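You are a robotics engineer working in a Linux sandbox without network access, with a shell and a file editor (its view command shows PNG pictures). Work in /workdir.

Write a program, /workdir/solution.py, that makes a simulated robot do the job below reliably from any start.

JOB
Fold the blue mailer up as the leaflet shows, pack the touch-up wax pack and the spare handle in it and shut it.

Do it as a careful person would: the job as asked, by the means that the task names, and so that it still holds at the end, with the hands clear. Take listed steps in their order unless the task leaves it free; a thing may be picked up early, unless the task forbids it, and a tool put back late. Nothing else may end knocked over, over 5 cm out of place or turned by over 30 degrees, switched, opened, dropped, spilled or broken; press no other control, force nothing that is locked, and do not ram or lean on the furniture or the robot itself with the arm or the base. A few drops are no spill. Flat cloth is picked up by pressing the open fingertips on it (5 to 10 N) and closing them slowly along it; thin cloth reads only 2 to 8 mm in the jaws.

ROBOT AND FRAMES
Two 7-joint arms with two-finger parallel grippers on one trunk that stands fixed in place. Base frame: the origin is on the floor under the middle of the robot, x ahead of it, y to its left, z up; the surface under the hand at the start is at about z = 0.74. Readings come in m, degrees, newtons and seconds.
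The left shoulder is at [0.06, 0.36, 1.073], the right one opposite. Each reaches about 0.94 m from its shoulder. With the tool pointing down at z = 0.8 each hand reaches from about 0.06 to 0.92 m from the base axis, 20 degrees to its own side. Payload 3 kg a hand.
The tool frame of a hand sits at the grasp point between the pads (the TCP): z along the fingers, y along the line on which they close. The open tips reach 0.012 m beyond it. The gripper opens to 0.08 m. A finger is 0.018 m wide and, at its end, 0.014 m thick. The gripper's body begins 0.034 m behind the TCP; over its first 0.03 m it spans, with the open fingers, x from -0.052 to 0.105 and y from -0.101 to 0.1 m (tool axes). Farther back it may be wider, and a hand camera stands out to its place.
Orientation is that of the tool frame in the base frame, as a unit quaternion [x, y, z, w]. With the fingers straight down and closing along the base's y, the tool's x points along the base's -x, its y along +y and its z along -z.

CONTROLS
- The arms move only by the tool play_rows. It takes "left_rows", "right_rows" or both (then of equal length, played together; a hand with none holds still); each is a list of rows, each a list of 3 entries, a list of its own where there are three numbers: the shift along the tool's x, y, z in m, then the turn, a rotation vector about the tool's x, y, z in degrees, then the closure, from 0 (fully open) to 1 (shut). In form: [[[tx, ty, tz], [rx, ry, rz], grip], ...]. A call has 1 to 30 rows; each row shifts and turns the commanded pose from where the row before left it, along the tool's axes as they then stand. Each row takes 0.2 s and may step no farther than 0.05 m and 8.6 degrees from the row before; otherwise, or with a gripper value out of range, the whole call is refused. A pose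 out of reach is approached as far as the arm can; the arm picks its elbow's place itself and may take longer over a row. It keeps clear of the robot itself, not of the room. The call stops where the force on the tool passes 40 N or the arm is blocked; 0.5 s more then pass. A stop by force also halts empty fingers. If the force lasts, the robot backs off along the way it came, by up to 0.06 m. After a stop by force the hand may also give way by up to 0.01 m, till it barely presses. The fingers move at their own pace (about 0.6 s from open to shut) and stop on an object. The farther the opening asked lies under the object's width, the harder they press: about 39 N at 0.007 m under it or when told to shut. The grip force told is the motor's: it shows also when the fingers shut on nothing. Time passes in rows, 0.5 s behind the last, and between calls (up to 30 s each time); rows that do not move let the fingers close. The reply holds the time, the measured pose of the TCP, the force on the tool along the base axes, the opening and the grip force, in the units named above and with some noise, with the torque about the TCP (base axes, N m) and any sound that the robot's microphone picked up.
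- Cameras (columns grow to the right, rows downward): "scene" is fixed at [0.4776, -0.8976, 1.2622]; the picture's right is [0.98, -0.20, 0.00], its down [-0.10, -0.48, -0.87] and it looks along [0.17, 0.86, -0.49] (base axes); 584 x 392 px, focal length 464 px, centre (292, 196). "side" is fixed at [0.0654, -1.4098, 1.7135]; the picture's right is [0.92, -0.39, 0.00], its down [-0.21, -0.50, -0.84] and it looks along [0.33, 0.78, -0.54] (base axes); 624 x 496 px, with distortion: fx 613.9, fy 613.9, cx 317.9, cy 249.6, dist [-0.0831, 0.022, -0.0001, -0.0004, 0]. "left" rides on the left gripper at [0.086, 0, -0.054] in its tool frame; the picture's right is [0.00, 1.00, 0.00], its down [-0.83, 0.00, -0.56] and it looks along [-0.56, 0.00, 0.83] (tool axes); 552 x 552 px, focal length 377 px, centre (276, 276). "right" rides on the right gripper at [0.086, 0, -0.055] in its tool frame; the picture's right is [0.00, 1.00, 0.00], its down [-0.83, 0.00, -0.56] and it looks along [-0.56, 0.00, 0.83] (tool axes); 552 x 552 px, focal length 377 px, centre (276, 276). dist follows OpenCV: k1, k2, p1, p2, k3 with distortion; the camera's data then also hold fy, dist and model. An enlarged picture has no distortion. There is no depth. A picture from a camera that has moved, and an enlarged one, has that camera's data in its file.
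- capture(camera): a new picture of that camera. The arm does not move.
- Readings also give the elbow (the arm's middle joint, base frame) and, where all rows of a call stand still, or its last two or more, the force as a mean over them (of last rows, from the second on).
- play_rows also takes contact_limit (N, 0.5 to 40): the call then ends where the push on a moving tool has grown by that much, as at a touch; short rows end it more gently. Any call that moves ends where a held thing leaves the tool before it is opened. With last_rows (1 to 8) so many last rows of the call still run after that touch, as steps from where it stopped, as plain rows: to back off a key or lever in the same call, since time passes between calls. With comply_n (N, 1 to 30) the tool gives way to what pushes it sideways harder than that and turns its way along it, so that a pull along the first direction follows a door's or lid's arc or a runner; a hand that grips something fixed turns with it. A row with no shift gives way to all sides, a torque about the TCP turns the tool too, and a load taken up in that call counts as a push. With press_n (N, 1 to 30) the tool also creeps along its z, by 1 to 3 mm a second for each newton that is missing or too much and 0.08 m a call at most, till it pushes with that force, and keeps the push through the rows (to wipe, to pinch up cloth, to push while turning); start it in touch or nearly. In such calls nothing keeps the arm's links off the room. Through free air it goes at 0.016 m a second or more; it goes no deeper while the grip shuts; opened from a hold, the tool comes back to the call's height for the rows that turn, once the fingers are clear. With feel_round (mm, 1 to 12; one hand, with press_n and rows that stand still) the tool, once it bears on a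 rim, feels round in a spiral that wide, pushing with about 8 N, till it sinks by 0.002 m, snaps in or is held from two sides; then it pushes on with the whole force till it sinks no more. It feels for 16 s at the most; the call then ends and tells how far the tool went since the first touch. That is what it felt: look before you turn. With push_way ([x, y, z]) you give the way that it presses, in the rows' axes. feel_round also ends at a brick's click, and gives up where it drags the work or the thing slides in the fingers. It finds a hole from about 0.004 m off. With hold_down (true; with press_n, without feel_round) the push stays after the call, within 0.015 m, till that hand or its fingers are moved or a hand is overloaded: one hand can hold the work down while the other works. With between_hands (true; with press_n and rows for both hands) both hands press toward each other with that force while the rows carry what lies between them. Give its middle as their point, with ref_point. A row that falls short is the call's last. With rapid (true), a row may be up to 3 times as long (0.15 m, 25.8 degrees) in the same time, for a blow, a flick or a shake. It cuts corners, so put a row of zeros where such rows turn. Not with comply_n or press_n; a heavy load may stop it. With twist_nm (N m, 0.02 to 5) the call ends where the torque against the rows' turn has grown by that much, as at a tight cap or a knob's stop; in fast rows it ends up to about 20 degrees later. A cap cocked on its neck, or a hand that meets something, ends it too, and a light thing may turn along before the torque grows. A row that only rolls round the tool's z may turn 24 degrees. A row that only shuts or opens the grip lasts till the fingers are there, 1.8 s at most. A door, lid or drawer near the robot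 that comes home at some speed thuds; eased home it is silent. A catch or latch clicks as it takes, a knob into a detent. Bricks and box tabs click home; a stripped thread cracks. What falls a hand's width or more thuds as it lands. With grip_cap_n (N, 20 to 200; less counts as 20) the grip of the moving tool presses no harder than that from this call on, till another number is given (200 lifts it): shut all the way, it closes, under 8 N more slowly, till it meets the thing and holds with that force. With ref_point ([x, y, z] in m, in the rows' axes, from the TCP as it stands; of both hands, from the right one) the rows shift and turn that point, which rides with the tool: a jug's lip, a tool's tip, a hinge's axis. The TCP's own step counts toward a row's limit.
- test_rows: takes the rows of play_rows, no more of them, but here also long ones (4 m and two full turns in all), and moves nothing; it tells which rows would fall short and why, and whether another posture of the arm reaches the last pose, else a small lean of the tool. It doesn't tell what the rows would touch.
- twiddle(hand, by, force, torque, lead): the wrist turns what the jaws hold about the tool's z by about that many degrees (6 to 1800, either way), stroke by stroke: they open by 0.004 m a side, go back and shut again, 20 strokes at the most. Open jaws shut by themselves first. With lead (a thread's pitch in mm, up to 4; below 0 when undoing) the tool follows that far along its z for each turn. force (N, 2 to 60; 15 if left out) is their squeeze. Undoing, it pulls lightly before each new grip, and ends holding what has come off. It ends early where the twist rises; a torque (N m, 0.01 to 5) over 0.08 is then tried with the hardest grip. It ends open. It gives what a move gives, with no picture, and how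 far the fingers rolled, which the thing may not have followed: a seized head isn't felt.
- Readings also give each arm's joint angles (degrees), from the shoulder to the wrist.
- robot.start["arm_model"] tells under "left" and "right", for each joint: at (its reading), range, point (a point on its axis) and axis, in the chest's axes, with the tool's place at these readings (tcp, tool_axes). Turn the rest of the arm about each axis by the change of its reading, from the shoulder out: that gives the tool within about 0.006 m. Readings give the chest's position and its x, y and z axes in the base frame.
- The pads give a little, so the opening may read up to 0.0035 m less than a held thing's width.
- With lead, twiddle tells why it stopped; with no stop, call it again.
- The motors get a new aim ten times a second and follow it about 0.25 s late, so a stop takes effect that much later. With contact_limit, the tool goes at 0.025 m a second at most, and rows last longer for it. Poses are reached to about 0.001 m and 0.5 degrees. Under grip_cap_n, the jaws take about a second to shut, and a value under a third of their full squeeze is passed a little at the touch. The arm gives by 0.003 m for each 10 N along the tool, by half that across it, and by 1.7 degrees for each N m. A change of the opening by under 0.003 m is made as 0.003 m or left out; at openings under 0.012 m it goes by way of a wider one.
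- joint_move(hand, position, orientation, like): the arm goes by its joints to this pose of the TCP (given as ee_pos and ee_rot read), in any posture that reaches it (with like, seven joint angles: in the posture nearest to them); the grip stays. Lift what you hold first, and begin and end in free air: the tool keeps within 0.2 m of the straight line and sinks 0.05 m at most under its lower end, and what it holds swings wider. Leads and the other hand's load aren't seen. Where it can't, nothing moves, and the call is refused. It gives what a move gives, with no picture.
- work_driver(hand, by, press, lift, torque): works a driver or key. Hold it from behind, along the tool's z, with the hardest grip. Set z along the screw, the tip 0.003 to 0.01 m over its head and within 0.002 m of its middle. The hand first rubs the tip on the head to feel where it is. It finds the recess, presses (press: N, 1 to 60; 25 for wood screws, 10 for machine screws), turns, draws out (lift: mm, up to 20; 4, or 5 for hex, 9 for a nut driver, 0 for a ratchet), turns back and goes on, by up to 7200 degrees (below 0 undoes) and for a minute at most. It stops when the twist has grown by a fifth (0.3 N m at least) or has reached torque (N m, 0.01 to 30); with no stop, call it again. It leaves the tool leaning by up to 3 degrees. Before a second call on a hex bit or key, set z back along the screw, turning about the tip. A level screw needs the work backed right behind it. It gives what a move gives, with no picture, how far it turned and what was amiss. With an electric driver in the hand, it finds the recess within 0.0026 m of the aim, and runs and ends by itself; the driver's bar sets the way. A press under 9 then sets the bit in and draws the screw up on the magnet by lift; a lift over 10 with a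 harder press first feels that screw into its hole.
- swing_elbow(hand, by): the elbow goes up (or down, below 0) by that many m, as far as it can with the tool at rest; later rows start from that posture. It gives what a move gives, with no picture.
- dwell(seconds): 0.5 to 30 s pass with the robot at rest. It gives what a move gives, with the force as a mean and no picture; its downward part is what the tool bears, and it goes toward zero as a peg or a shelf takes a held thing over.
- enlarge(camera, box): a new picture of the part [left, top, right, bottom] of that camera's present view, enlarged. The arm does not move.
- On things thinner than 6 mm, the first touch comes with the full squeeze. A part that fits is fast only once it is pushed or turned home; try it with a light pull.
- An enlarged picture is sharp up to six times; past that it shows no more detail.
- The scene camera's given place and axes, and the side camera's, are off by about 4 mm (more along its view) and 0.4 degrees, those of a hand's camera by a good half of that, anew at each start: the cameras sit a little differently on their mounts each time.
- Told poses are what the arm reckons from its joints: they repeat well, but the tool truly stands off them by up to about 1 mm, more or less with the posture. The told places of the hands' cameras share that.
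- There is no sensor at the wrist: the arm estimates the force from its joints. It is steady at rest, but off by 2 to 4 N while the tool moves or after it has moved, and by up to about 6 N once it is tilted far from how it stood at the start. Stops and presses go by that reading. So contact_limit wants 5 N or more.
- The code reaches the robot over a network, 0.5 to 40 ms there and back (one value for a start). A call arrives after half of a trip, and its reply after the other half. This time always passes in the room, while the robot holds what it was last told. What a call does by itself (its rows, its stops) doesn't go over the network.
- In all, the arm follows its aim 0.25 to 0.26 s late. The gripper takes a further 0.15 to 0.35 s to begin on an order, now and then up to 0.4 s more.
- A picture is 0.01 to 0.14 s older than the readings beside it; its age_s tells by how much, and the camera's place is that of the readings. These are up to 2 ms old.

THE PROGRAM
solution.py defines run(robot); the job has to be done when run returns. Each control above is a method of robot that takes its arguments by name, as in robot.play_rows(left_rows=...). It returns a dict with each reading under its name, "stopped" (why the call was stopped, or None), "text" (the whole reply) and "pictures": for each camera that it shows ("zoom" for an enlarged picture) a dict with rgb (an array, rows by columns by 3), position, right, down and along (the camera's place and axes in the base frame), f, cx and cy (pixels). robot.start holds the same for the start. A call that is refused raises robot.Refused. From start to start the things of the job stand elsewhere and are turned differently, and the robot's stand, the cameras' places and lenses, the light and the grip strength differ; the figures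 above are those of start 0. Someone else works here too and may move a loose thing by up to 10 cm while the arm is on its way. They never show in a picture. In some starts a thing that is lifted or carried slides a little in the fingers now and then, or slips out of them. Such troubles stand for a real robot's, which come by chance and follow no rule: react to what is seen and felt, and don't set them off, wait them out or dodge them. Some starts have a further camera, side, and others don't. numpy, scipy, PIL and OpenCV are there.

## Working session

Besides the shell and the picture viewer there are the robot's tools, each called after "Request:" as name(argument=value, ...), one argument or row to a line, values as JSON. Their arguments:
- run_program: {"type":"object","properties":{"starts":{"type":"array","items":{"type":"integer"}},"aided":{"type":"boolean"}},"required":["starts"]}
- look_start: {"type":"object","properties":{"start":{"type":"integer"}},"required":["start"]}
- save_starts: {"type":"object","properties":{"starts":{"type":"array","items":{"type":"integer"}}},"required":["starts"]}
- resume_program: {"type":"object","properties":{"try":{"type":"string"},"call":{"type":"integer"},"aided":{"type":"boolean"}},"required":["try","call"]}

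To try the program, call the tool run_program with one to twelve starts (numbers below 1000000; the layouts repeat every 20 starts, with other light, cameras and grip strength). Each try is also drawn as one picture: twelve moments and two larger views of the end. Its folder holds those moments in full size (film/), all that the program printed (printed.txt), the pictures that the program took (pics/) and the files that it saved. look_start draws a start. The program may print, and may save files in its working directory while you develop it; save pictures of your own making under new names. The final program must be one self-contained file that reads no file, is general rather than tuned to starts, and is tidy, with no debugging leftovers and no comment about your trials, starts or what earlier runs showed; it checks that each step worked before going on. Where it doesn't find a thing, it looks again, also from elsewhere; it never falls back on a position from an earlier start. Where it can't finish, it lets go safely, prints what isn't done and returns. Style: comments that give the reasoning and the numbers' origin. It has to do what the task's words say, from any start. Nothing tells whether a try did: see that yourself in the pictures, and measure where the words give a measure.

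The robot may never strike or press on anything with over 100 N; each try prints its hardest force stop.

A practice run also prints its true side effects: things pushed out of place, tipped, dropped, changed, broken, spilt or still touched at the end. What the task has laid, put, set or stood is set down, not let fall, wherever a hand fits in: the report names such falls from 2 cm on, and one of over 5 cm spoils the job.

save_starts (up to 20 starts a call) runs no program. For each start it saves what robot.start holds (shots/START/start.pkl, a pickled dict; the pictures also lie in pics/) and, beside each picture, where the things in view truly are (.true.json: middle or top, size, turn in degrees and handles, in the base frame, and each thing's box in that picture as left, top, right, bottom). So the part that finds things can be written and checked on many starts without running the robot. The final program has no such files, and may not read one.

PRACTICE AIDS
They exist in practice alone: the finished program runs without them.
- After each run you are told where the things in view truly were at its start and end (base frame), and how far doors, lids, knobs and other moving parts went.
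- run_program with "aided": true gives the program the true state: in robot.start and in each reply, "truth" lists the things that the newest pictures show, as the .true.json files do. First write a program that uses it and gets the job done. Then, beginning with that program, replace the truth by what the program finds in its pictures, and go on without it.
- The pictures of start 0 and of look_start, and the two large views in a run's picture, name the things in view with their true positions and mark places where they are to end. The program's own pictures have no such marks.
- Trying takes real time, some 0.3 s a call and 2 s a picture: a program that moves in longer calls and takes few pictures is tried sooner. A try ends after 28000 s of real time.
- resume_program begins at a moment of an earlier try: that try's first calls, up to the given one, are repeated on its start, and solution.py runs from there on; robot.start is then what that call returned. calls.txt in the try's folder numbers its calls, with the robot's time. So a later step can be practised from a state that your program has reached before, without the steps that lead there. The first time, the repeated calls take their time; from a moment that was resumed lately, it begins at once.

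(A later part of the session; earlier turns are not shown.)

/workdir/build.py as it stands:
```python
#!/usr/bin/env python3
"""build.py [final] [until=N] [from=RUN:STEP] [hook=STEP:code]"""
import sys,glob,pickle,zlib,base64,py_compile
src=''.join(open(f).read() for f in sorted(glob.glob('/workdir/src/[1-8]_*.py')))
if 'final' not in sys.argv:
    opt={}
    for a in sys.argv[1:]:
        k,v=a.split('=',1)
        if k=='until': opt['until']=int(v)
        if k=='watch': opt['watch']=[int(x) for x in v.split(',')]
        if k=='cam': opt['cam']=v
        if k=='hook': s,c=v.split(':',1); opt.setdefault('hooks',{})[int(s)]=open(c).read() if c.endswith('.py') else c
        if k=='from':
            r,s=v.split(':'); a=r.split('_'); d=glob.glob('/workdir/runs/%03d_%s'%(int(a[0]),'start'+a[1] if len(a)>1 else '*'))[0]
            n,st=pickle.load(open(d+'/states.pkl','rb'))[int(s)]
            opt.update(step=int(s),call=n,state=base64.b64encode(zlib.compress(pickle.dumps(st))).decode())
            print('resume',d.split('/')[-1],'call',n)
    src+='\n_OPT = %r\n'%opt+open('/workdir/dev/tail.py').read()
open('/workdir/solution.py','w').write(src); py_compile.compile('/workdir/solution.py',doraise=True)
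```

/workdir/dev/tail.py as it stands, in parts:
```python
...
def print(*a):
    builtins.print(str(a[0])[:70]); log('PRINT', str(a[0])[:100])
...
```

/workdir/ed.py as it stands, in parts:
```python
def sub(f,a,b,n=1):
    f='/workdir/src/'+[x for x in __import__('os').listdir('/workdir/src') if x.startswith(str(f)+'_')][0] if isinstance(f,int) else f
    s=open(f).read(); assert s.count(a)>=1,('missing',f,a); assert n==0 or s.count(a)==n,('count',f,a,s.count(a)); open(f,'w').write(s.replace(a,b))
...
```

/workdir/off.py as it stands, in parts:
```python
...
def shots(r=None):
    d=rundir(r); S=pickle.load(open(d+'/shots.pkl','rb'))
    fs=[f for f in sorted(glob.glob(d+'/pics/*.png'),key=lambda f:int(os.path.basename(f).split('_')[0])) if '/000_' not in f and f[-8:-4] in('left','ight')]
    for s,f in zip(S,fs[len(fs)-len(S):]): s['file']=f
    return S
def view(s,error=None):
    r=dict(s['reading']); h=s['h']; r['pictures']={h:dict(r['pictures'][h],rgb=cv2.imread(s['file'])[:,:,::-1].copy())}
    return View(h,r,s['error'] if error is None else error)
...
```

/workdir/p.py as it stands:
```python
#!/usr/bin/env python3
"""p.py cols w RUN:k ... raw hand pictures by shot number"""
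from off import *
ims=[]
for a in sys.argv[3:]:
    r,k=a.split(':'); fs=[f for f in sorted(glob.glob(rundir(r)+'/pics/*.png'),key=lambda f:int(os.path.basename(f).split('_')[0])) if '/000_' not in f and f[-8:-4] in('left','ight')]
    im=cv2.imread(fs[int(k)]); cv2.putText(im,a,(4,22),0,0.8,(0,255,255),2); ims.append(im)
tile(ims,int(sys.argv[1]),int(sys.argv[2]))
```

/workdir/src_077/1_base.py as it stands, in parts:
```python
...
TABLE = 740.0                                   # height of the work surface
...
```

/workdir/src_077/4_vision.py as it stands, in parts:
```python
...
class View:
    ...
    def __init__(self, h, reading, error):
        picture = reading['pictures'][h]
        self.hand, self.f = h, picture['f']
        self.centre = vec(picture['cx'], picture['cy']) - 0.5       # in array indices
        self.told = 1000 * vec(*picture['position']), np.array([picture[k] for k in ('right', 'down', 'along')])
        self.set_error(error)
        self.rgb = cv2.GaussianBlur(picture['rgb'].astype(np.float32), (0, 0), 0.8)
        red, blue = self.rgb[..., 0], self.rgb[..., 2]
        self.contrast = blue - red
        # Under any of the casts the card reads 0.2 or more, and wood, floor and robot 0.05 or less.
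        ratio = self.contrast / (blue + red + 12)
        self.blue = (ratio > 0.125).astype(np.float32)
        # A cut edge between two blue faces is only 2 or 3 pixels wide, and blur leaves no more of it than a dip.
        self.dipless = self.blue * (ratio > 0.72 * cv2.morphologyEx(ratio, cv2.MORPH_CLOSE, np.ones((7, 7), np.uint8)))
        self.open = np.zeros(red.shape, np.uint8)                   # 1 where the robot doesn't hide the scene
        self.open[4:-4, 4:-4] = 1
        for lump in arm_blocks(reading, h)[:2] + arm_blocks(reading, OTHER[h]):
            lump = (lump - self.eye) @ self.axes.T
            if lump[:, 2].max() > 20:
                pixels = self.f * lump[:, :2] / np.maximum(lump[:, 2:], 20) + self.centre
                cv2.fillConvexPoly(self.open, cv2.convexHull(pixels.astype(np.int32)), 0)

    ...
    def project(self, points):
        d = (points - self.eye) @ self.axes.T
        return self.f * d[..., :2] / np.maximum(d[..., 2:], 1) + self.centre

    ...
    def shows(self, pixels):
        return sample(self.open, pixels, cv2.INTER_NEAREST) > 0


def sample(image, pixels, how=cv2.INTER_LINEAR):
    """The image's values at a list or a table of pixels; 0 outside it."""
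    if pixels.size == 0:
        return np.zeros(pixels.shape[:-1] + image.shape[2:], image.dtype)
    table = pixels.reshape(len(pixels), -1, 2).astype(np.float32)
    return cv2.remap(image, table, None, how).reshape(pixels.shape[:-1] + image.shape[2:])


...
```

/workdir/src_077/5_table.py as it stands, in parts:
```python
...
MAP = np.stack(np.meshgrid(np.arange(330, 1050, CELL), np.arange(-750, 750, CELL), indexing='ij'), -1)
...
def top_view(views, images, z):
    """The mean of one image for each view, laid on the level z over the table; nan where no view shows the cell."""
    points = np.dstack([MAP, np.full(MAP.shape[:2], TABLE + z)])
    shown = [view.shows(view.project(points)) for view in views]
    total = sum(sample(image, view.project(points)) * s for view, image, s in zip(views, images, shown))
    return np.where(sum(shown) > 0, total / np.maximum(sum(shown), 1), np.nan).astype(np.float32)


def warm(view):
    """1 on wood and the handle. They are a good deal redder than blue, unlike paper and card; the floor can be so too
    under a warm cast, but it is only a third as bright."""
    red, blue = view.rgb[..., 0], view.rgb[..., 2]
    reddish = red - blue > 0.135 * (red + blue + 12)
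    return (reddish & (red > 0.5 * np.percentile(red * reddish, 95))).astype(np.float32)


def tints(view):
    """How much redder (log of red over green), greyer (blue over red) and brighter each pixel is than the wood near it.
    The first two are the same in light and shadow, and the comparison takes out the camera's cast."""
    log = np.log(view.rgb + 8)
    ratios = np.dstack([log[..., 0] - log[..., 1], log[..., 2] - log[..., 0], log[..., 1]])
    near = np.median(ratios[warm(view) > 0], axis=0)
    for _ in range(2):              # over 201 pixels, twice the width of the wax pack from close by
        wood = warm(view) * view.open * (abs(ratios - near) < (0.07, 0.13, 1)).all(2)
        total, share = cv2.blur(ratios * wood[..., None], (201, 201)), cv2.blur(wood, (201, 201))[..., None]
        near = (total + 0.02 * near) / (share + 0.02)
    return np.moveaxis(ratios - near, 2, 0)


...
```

```bash
cd /workdir && cat runs/078_start209/printed.txt; ls runs/078_start209/pics | grep png | tail -48 | tr '\n' ' '; ls runs/078_start209/pics | grep -E "(left|right).png" | wc -l; tail -130 runs/078_start209/calls.txt | cut -c1-110 | head -60
```

```text
shutting the lid: it stands at 45 degrees only
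shutting the lid: it stands at 48 degrees only
The mailer is folded, packed and shut.
465_left.png 467_right.png 472_right.png 480_right.png 491_right.png 493_right.png 510_left.png 512_right.png 515_left.png 517_right.png 521_right.png 524_right.png 534_left.png 542_right.png 547_left.png 549_right.png 553_left.png 562_right.png 571_left.png 575_left.png 577_right.png 582_right.png 593_right.png 604_right.png 621_left.png 623_right.png 629_left.png 631_right.png 638_left.png 640_right.png 652_left.png 654_right.png 657_right.png 667_right.png 686_left.png 688_right.png 694_left.png 696_right.png 703_left.png 705_right.png 714_left.png 716_right.png 720_right.png 728_right.png 746_left.png 748_right.png 755_left.png 757_right.png 112
571 967.4 s joint_move
572 969.5 s play_rows
573 970.9 s joint_move
574 971.9 s dwell
575 971.9 s capture
576 973.0 s dwell
577 973.0 s capture
578 978.1 s play_rows
579 978.9 s joint_move
580 982.4 s play_rows
581 983.2 s play_rows
582 984.1 s joint_move
583 985.1 s dwell
584 985.1 s capture
585 986.2 s dwell
586 986.2 s capture
587 989.2 s play_rows
588 990.0 s play_rows
589 992.3 s play_rows
590 993.0 s play_rows
591 995.5 s play_rows
592 996.3 s joint_move
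593 998.8 s play_rows
594 999.5 s play_rows
595 1000.3 s joint_move
596 1001.3 s dwell
597 1001.4 s capture
598 1002.4 s dwell
599 1002.4 s capture
600 1005.7 s play_rows
601 1006.8 s dwell
602 1006.8 s capture
603 1008.4 s play_rows
604 1009.3 s play_rows
605 1010.0 s play_rows
606 1010.8 s play_rows
607 1011.5 s play_rows
608 1012.2 s play_rows
609 1013.0 s play_rows
610 1013.7 s play_rows
611 1014.7 s dwell
612 1014.8 s capture
613 1017.4 s play_rows
614 1018.1 s play_rows
615 1019.2 s play_rows
616 1020.6 s play_rows
617 1023.7 s play_rows
618 1026.5 s play_rows
619 1029.3 s play_rows
620 1031.8 s dwell
621 1034.3 s play_rows
622 1035.9 s play_rows
623 1038.2 s play_rows
624 1038.9 s play_rows
625 1039.7 s joint_move
626 1042.2 s play_rows
627 1042.9 s play_rows
628 1043.7 s joint_move
629 1044.7 s dwell
630 1044.8 s capture
```

```bash
cd /workdir && ./p.py 4 380 $(for k in 90 92 93 94 95 96 97 98 99 100 102 103; do echo 78_209:$k; done)
```

```text
(no output)
```

View /workdir/view/a.png

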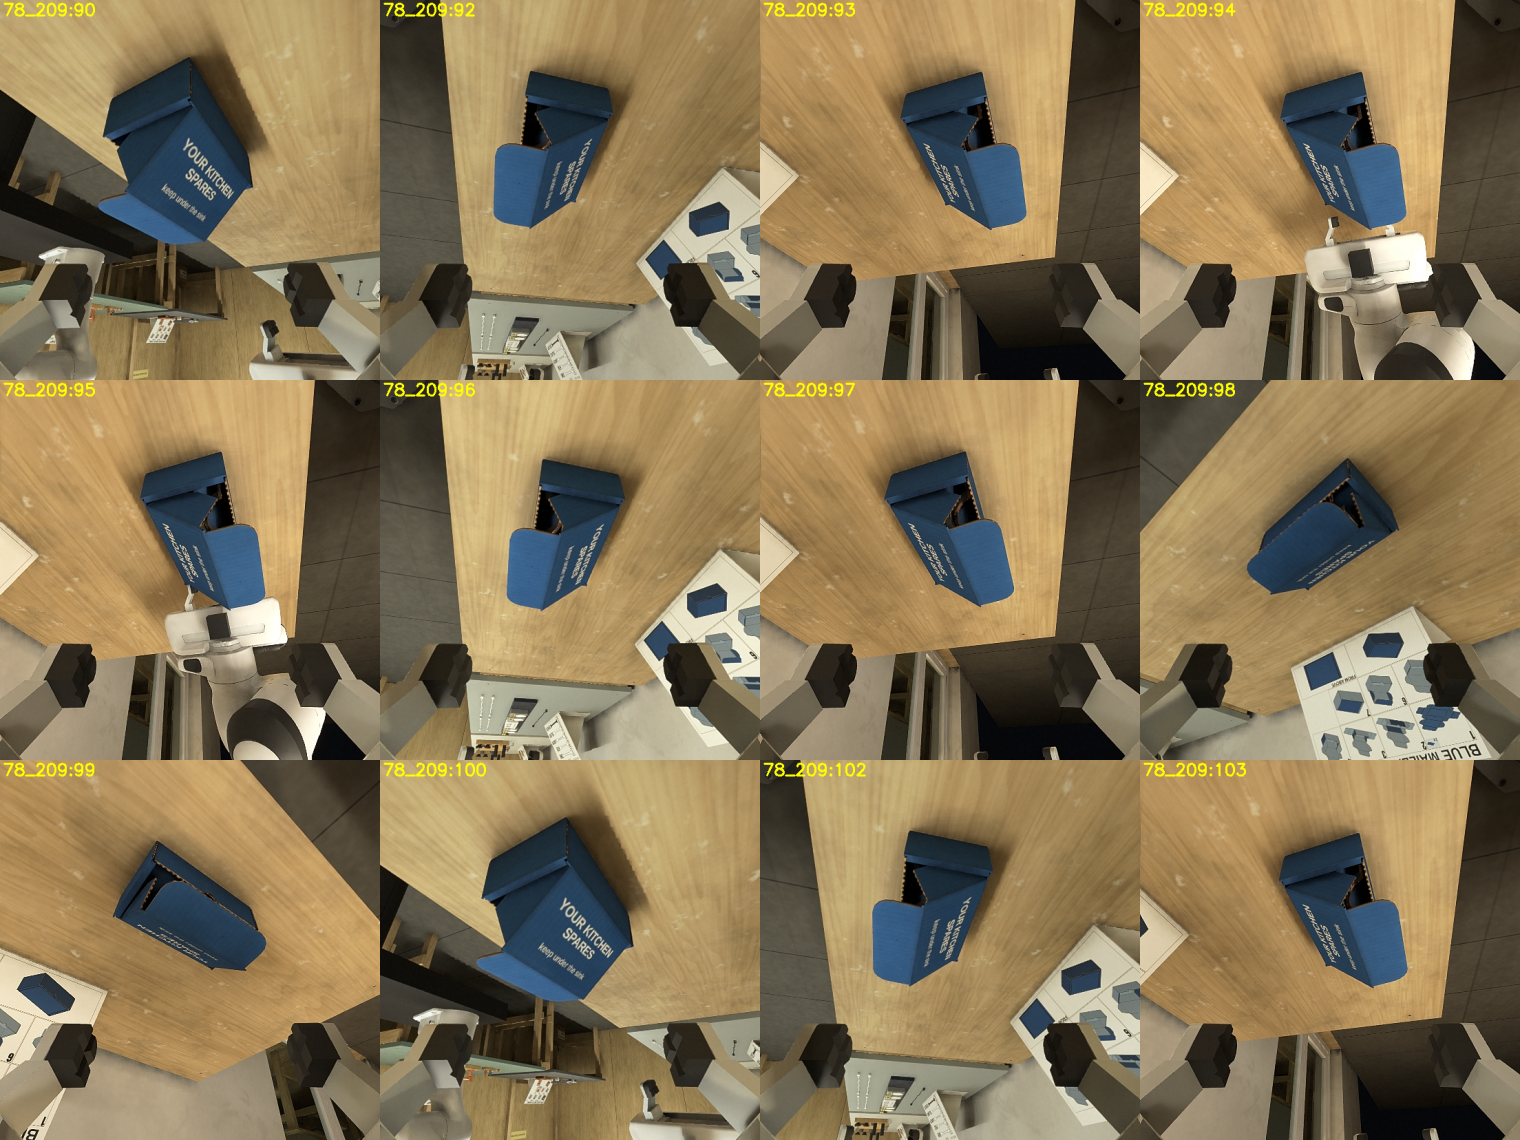

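```bash
cd /workdir && ./p.py 4 380 $(for k in 80 81 82 83 84 85 86 87 88 89 104 105; do echo 78_209:$k; done); grep -n capture runs/078_start209/calls.txt | sed -n 80,112p | tr '\n' ';'; ls runs/078_start209/film
```

```text
510:510 868.0 s capture;519:519 883.2 s capture;523:523 887.9 s capture;525:525 889.0 s capture;529:529 894.1 s capture;540:540 902.8 s capture;551:551 932.1 s capture;567:567 961.5 s capture;569:569 962.6 s capture;575:575 971.9 s capture;577:577 973.0 s capture;584:584 985.1 s capture;586:586 986.2 s capture;597:597 1001.4 s capture;599:599 1002.4 s capture;602:602 1006.8 s capture;612:612 1014.8 s capture;630:630 1044.8 s capture;632:632 1045.8 s capture;638:638 1055.2 s capture;640:640 1056.3 s capture;647:647 1068.5 s capture;649:649 1069.5 s capture;658:658 1083.3 s capture;660:660 1084.3 s capture;664:664 1089.4 s capture;672:672 1095.9 s capture;689:689 1125.5 s capture;691:691 1126.6 s capture;698:698 1135.5 s capture;700:700 1136.6 s capture;00_0s.png
01_36s.png
02_77s.png
03_124s.png
04_183s.png
05_255s.png
06_400s.png
07_553s.png
08_722s.png
09_845s.png
10_992s.png
11_1137s.png
```

View /workdir/view/a.png

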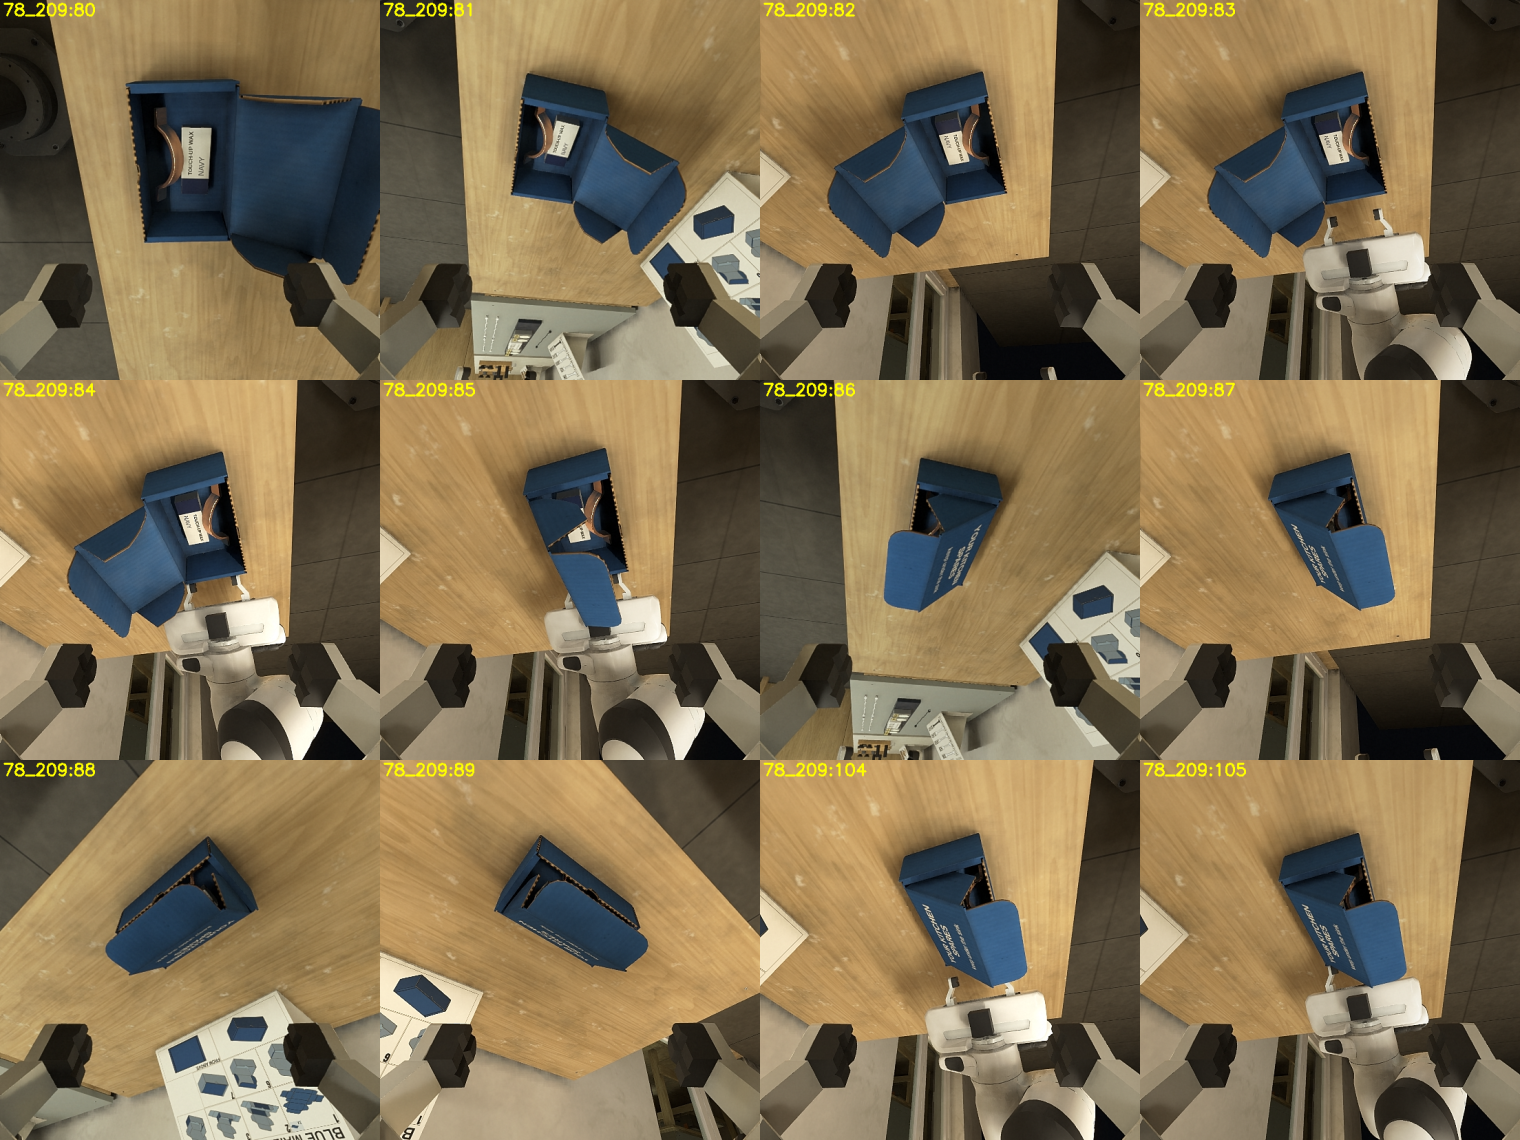

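```bash
cd /workdir && cat ed.py && ls -t x | head -40 && cat > x/ed1.py <<'E'
from ed import *
sub(4,"""        self.contrast = blue - red
""","""        self.contrast = blue - red
        self.washed_out = (red > 252).mean() > 0.2                  # so overexposed that even the wood is near white
""")
sub(5,"""    \"\"\"The mean of one image for each view, laid on the level z over the table; nan where no view shows the cell.\"\"\"
    points = np.dstack([MAP, np.full(MAP.shape[:2], TABLE + z)])
    shown = [view.shows(view.project(points)) for view in views]
    total = sum(sample(image, view.project(points)) * s for view, image, s in zip(views, images, shown))
    return np.where(sum(shown) > 0, total / np.maximum(sum(shown), 1), np.nan).astype(np.float32)
""","""    \"\"\"The mean of one image for each view, laid on the level z over the table; nan where no view shows the cell.
    A washed-out view has a say only where there is no better one.\"\"\"
    points = np.dstack([MAP, np.full(MAP.shape[:2], TABLE + z)])
    shown = [view.shows(view.project(points)) * (1 if view.washed_out else 10) for view in views]
    total = sum(sample(image, view.project(points)) * s for view, image, s in zip(views, images, shown))
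    return np.where(sum(shown) > 0, total / np.maximum(sum(shown), 1), np.nan).astype(np.float32)
""")
sub(5,"""    reddish = red - blue > 0.135 * (red + blue + 12)
    return (reddish""","""    reddish = red - blue > 0.135 * (red + blue + 12)
    if view.washed_out:
        return ((red > 245) | (reddish & (red > 190))).astype(np.float32)
    return (reddish""")
sub(5,"""    return np.moveaxis(ratios - near, 2, 0)
""","""    red, grey, bright = np.moveaxis(ratios - near, 2, 0)
    if view.washed_out:             # the wood has then lost its own redness (0.2) and most of its distance from white
        red, grey = red - np.maximum(0.2 - near[..., 0], 0), grey * 0.3 / np.clip(-near[..., 1], 0.05, 0.3)
    return red, grey, bright
""")
E
./r x/ed1.py && ./build.py watch=20
```

```text
def sub(f,a,b,n=1):
    f='/workdir/src/'+[x for x in __import__('os').listdir('/workdir/src') if x.startswith(str(f)+'_')][0] if isinstance(f,int) else f
    s=open(f).read(); assert s.count(a)>=1,('missing',f,a); assert n==0 or s.count(a)==n,('count',f,a,s.count(a)); open(f,'w').write(s.replace(a,b))
def between(f,a,b,new):
    f='/workdir/src/'+[x for x in __import__('os').listdir('/workdir/src') if x.startswith(str(f)+'_')][0]
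    s=open(f).read(); assert s.count(a)==1,('count',a,s.count(a)); i=s.index(a); j=s.index(b,i+len(a)) if b else len(s); open(f,'w').write(s[:i]+new+s[j:])
expo3.py
expo2.py
expo.py
hk_far2.py
hk_dragblank.py
hk_far.py
e_draw.py
hk_drag.py
ed4.py
h1.py
c13.py
ed3.py
ed2.py
lint.py
ed1.py
c12.py
ed7.py
c8.py
ed6.py
c11.py
c10.py
ed5.py
c9.py
c7.py
c6.py
c5.py
c4.py
e1.py
c3.py
c2.py
c1.py
p2.py
p1.py
exphead.py
i1.py
w2.py
w1.py
z.py
a.py
cal.py
```

```bash
cd /workdir && cat > x/ed1.py <<'E'
from ed import *
sub(4,"""        self.washed_out = (red > 252).mean() > 0.2                  # so overexposed that even the wood is near white
""","")
sub(4,"""        # A cut edge between two blue faces""","""        # The middle of every view is card, wood or floor. Now and then a camera is so bright that it clips the wood.
        self.washed_out = (red * (1 - self.blue) > 252)[138:-138, 138:-138].sum() > 0.3 * (
            1 - self.blue[138:-138, 138:-138]).sum()
        # A cut edge between two blue faces""")
E
./r x/ed1.py && ./build.py watch=20
```

```text
(no output)
```

Request:
run_program(
  starts=[117,208,209],
  aided=true,
)

```text
start 117: the program ran to its end; ended at 1036 s after 648 calls; force stops 0; side effects: none; picture: runs/079_start117/film.png
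truly, at the start (base frame, m): blue mailer middle [0.561, -0.113, 0.741], turned -79.0 degrees; touch-up wax pack middle [0.794, -0.277, 0.749], turned 121.0 degrees; blue mailer inside top [0.565, -0.112, 0.743], turned -79.0 degrees; spare handle middle [0.777, 0.221, 0.749], turned -84.0 degrees; blue mailer left inner wall middle [0.525, 0.075, 0.741], turned to 0.0 degrees (shut 90.0, open 0.0); blue mailer left wall top middle [0.531, 0.042, 0.741], turned to 0.0 degrees (shut 90.0, open 0.0); blue mailer left outer wall middle [0.538, 0.009, 0.741], turned to -0.0 degrees (shut 90.0, open 0.0); blue mailer left front ear middle [0.458, -0.017, 0.741], turned to -0.0 degrees (shut 90.0, open 0.0); blue mailer left back ear middle [0.621, 0.014, 0.741], turned to 0.0 degrees (shut 90.0, open 0.0); blue mailer left lid wing middle [0.706, 0.021, 0.741], turned to 0.0 degrees (shut 90.0, open 0.0); blue mailer front wall middle [0.479, -0.129, 0.741], turned to 0.0 degrees (shut 90.0, open 0.0); blue mailer back wall middle [0.644, -0.097, 0.741], turned to -0.0 degrees (shut 90.0, open 0.0); blue mailer lid middle [0.726, -0.081, 0.741], turned to -0.0 degrees (shut 90.0, open 0.0); blue mailer tuck flap middle [0.804, -0.067, 0.741], turned to -0.0 degrees (shut 90.0, open 0.0)
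truly, at the end (base frame, m): blue mailer middle [0.602, -0.004, 0.741], turned -90.0 degrees; touch-up wax pack middle [0.627, -0.005, 0.752], turned -91.0 degrees; blue mailer inside top [0.606, -0.004, 0.743], turned -90.0 degrees; spare handle middle [0.592, -0.003, 0.752], turned 88.0 degrees; blue mailer right wall top middle [0.602, -0.095, 0.803], turned to 88.8 degrees (shut 90.0, open 0.0); blue mailer left wall top middle [0.601, 0.086, 0.803], turned to 88.7 degrees (shut 90.0, open 0.0); blue mailer right back ear middle [0.632, -0.094, 0.77], turned to 89.5 degrees (shut 90.0, open 0.0); blue mailer left back ear middle [0.631, 0.086, 0.77], turned to 89.5 degrees (shut 90.0, open 0.0); blue mailer right lid wing middle [0.603, -0.085, 0.778], turned to 93.6 degrees (shut 90.0, open 0.0); blue mailer left lid wing middle [0.602, 0.077, 0.778], turned to 92.0 degrees (shut 90.0, open 0.0); blue mailer right outer wall middle [0.602, -0.098, 0.772], turned to 89.5 degrees (shut 90.0, open 0.0); blue mailer left outer wall middle [0.601, 0.089, 0.772], turned to 89.5 degrees (shut 90.0, open 0.0); blue mailer right inner wall middle [0.602, -0.091, 0.773], turned to 90.6 degrees (shut 90.0, open 0.0); blue mailer left inner wall middle [0.601, 0.082, 0.773], turned to 90.7 degrees (shut 90.0, open 0.0); blue mailer left front ear middle [0.571, 0.086, 0.771], turned to 89.5 degrees (shut 90.0, open 0.0); blue mailer lid middle [0.602, -0.004, 0.8], turned to 91.3 degrees (shut 90.0, open 0.0)
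truly, parts that move: blue mailer left inner wall turns from 90 (shut) to 0 (open) degrees: 0 at the start, 0 to 110.2 on the way, 90.7 at the end; blue mailer left wall top turns from 90 (shut) to 0 (open) degrees: 0 at the start, -0.1 to 99.3 on the way, 88.7 at the end; blue mailer left outer wall turns from 90 (shut) to 0 (open) degrees: -0 at the start, -0.9 to 90.4 on the way, 89.5 at the end; blue mailer left front ear turns from 90 (shut) to 0 (open) degrees: -0 at the start, -0.7 to 150.3 on the way, 89.5 at the end; blue mailer left back ear turns from 90 (shut) to 0 (open) degrees: 0 at the start, -27.9 to 151.2 on the way, 89.5 at the end; blue mailer left lid wing turns from 90 (shut) to 0 (open) degrees: 0 at the start, 0 to 160.5 on the way, 92 at the end; blue mailer front wall turns from 90 (shut) to 0 (open) degrees: 0 at the start, 0 to 134.6 on the way, 89.2 at the end; blue mailer back wall turns from 90 (shut) to 0 (open) degrees: -0 at the start, -0 to 148.4 on the way, 91.2 at the end
The mailer is folded, packed and shut.

start 208: the program ran to its end; ended at 162 s after 116 calls; force stops 0; side effects: none; picture: runs/079_start208/film.png
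truly, at the start (base frame, m): blue mailer middle [0.679, 0.167, 0.741], turned 136.0 degrees; touch-up wax pack middle [0.68, -0.315, 0.749], turned 66.0 degrees; blue mailer inside top [0.677, 0.164, 0.743], turned 136.0 degrees; spare handle middle [0.838, 0.312, 0.749], turned -75.0 degrees; blue mailer right inner wall middle [0.542, 0.3, 0.741], turned to 0.0 degrees (shut 90.0, open 0.0); blue mailer right wall top middle [0.566, 0.277, 0.741], turned to 0.0 degrees (shut 90.0, open 0.0); blue mailer right front ear middle [0.656, 0.306, 0.741], turned to -0.0 degrees (shut 90.0, open 0.0); blue mailer right outer wall middle [0.59, 0.253, 0.741], turned to -0.0 degrees (shut 90.0, open 0.0); blue mailer right back ear middle [0.54, 0.187, 0.741], turned to 0.0 degrees (shut 90.0, open 0.0); blue mailer front wall middle [0.738, 0.227, 0.741], turned to 0.0 degrees (shut 90.0, open 0.0); blue mailer tuck flap middle [0.508, -0.01, 0.741], turned to -0.0 degrees (shut 90.0, open 0.0); blue mailer right lid wing middle [0.488, 0.119, 0.741], turned to -0.0 degrees (shut 90.0, open 0.0); blue mailer back wall middle [0.62, 0.106, 0.741], turned to -0.0 degrees (shut 90.0, open 0.0); blue mailer left lid wing middle [0.637, -0.026, 0.741], turned to 0.0 degrees (shut 90.0, open 0.0); blue mailer lid middle [0.563, 0.047, 0.741], turned to -0.0 degrees (shut 90.0, open 0.0); blue mailer left back ear middle [0.703, 0.028, 0.741], turned to 0.0 degrees (shut 90.0, open 0.0)
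truly, at the end (base frame, m): blue mailer middle [0.679, 0.167, 0.741], turned 136.0 degrees; touch-up wax pack middle [0.68, -0.315, 0.749], turned 66.0 degrees; blue mailer inside top [0.677, 0.164, 0.743], turned 136.0 degrees; spare handle middle [0.838, 0.312, 0.749], turned -75.0 degrees; blue mailer front wall middle [0.738, 0.227, 0.741], turned to 0.0 degrees (shut 90.0, open 0.0); blue mailer right front ear middle [0.656, 0.306, 0.741], turned to -0.0 degrees (shut 90.0, open 0.0); blue mailer left lid wing middle [0.637, -0.026, 0.741], turned to 0.0 degrees (shut 90.0, open 0.0); blue mailer left back ear middle [0.703, 0.028, 0.741], turned to 0.0 degrees (shut 90.0, open 0.0); blue mailer right outer wall middle [0.59, 0.253, 0.741], turned to -0.0 degrees (shut 90.0, open 0.0); blue mailer left front ear middle [0.819, 0.148, 0.741], turned to -0.0 degrees (shut 90.0, open 0.0); blue mailer back wall middle [0.62, 0.106, 0.741], turned to -0.0 degrees (shut 90.0, open 0.0); blue mailer left outer wall middle [0.768, 0.081, 0.741], turned to -0.0 degrees (shut 90.0, open 0.0); blue mailer right wall top middle [0.566, 0.277, 0.741], turned to 0.0 degrees (shut 90.0, open 0.0); blue mailer left inner wall middle [0.816, 0.034, 0.741], turned to 0.0 degrees (shut 90.0, open 0.0); blue mailer left wall top middle [0.793, 0.057, 0.741], turned to 0.0 degrees (shut 90.0, open 0.0); blue mailer right back ear middle [0.54, 0.187, 0.741], turned to 0.0 degrees (shut 90.0, open 0.0)
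truly, parts that move: blue mailer right inner wall turns from 90 (shut) to 0 (open) degrees: 0 at the start, 0 to 0 on the way, 0 at the end; blue mailer right wall top turns from 90 (shut) to 0 (open) degrees: 0 at the start, 0 to 0 on the way, 0 at the end; blue mailer right front ear turns from 90 (shut) to 0 (open) degrees: -0 at the start, -0 to -0 on the way, -0 at the end; blue mailer right outer wall turns from 90 (shut) to 0 (open) degrees: -0 at the start, -0 to -0 on the way, -0 at the end; blue mailer right back ear turns from 90 (shut) to 0 (open) degrees: 0 at the start, 0 to 0 on the way, 0 at the end; blue mailer front wall turns from 90 (shut) to 0 (open) degrees: 0 at the start, 0 to 0 on the way, 0 at the end; blue mailer tuck flap turns from 90 (shut) to 0 (open) degrees: -0 at the start, -0 to -0 on the way, -0 at the end; blue mailer right lid wing turns from 90 (shut) to 0 (open) degrees: -0 at the start, -0 to -0 on the way, -0 at the end
finding the blank: the table's edge is not in view
finding the blank: the table's edge is not in view
finding the blank: the table's edge is not in view
finding the blank: the table's edge is not in view
finding the blank: the table's edge is not in view
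Not done: finding the blank, setting the wax pack aside, setting the h

start 209: the program ran to its end; ended at 988 s after 618 calls; force stops 0; side effects: none; picture: runs/079_start209/film.png
truly, at the start (base frame, m): blue mailer middle [0.667, -0.207, 0.741], turned 26.0 degrees; touch-up wax pack middle [0.681, -0.496, 0.749], turned -21.0 degrees; blue mailer inside top [0.666, -0.203, 0.743], turned 26.0 degrees; spare handle middle [0.691, 0.175, 0.749], turned 66.0 degrees; blue mailer left inner wall middle [0.496, -0.291, 0.741], turned to -0.0 degrees (shut 90.0, open 0.0); blue mailer left wall top middle [0.526, -0.277, 0.741], turned to -0.0 degrees (shut 90.0, open 0.0); blue mailer left front ear middle [0.602, -0.332, 0.741], turned to -0.0 degrees (shut 90.0, open 0.0); blue mailer left outer wall middle [0.556, -0.262, 0.741], turned to -0.0 degrees (shut 90.0, open 0.0); blue mailer left back ear middle [0.529, -0.183, 0.741], turned to 0.0 degrees (shut 90.0, open 0.0); blue mailer front wall middle [0.704, -0.282, 0.741], turned to 0.0 degrees (shut 90.0, open 0.0); blue mailer left lid wing middle [0.5, -0.102, 0.741], turned to 0.0 degrees (shut 90.0, open 0.0); blue mailer back wall middle [0.63, -0.131, 0.741], turned to -0.0 degrees (shut 90.0, open 0.0)
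truly, at the end (base frame, m): blue mailer middle [0.642, -0.001, 0.741], turned -89.0 degrees; touch-up wax pack middle [0.655, -0.002, 0.752], turned 90.0 degrees; blue mailer inside top [0.646, -0.001, 0.743], turned -89.0 degrees; spare handle middle [0.618, 0.001, 0.76], turned 88.0 degrees; blue mailer right wall top middle [0.643, -0.091, 0.803], turned to 88.6 degrees (shut 90.0, open 0.0); blue mailer left wall top middle [0.64, 0.089, 0.803], turned to 88.5 degrees (shut 90.0, open 0.0); blue mailer right back ear middle [0.673, -0.091, 0.77], turned to 89.5 degrees (shut 90.0, open 0.0); blue mailer left back ear middle [0.669, 0.089, 0.77], turned to 89.5 degrees (shut 90.0, open 0.0); blue mailer right lid wing middle [0.644, -0.082, 0.778], turned to 92.0 degrees (shut 90.0, open 0.0); blue mailer right outer wall middle [0.643, -0.095, 0.772], turned to 89.5 degrees (shut 90.0, open 0.0); blue mailer left lid wing middle [0.641, 0.081, 0.778], turned to 90.2 degrees (shut 90.0, open 0.0); blue mailer right inner wall middle [0.643, -0.088, 0.773], turned to 90.8 degrees (shut 90.0, open 0.0); blue mailer left outer wall middle [0.64, 0.092, 0.772], turned to 89.5 degrees (shut 90.0, open 0.0); blue mailer left inner wall middle [0.64, 0.085, 0.773], turned to 90.8 degrees (shut 90.0, open 0.0); blue mailer right front ear middle [0.613, -0.092, 0.771], turned to 89.5 degrees (shut 90.0, open 0.0); blue mailer lid middle [0.642, -0.001, 0.8], turned to 91.3 degrees (shut 90.0, open 0.0)
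truly, parts that move: blue mailer left inner wall turns from 90 (shut) to 0 (open) degrees: -0 at the start, -0 to 107.2 on the way, 90.8 at the end; blue mailer left wall top turns from 90 (shut) to 0 (open) degrees: -0 at the start, -0.1 to 99 on the way, 88.5 at the end; blue mailer left front ear turns from 90 (shut) to 0 (open) degrees: -0 at the start, -0.9 to 151.6 on the way, 89.5 at the end; blue mailer left outer wall turns from 90 (shut) to 0 (open) degrees: -0 at the start, -1.2 to 90.4 on the way, 89.5 at the end; blue mailer left back ear turns from 90 (shut) to 0 (open) degrees: 0 at the start, -25.5 to 144.5 on the way, 89.5 at the end; blue mailer front wall turns from 90 (shut) to 0 (open) degrees: 0 at the start, 0 to 134.7 on the way, 89.2 at the end; blue mailer left lid wing turns from 90 (shut) to 0 (open) degrees: 0 at the start, 0 to 157.4 on the way, 90.2 at the end; blue mailer back wall turns from 90 (shut) to 0 (open) degrees: -0 at the start, -0 to 147.2 on the way, 91.2 at the end
The mailer is folded, packed and shut.
```

```bash
cd /workdir && cat > x/a.py <<'E'
from off import *
S=shots('79_208'); V=[view(s) for s in S[:6]]
print([v.washed_out for v in V])
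ims=[]
wood=top_view(V,[warm(v) for v in V],0); card=top_view(V,[v.blue for v in V],3)
band = wood[:, abs(MAP[0, :, 1]) < 450]
rise = np.nan_to_num(band[4:] - band[:-4]).mean(1); print(rise.max(), MAP[2+rise.argmax(),0,0])
im=np.nan_to_num(np.dstack([card,wood,wood*0]),nan=0.3)*255
top=cv2.resize(im.astype(np.uint8),(1200,576),interpolation=cv2.INTER_NEAREST)
row=np.hstack([cv2.resize(np.dstack([warm(v)*255]*3).astype(np.uint8),(200,200)) for v in V])
cv2.imwrite('view/a.png',np.vstack([top,row]))
E
./r x/a.py
```

```text
[np.True_, np.False_, np.True_, np.False_, np.True_, np.False_]
0.23467444 537.0
```

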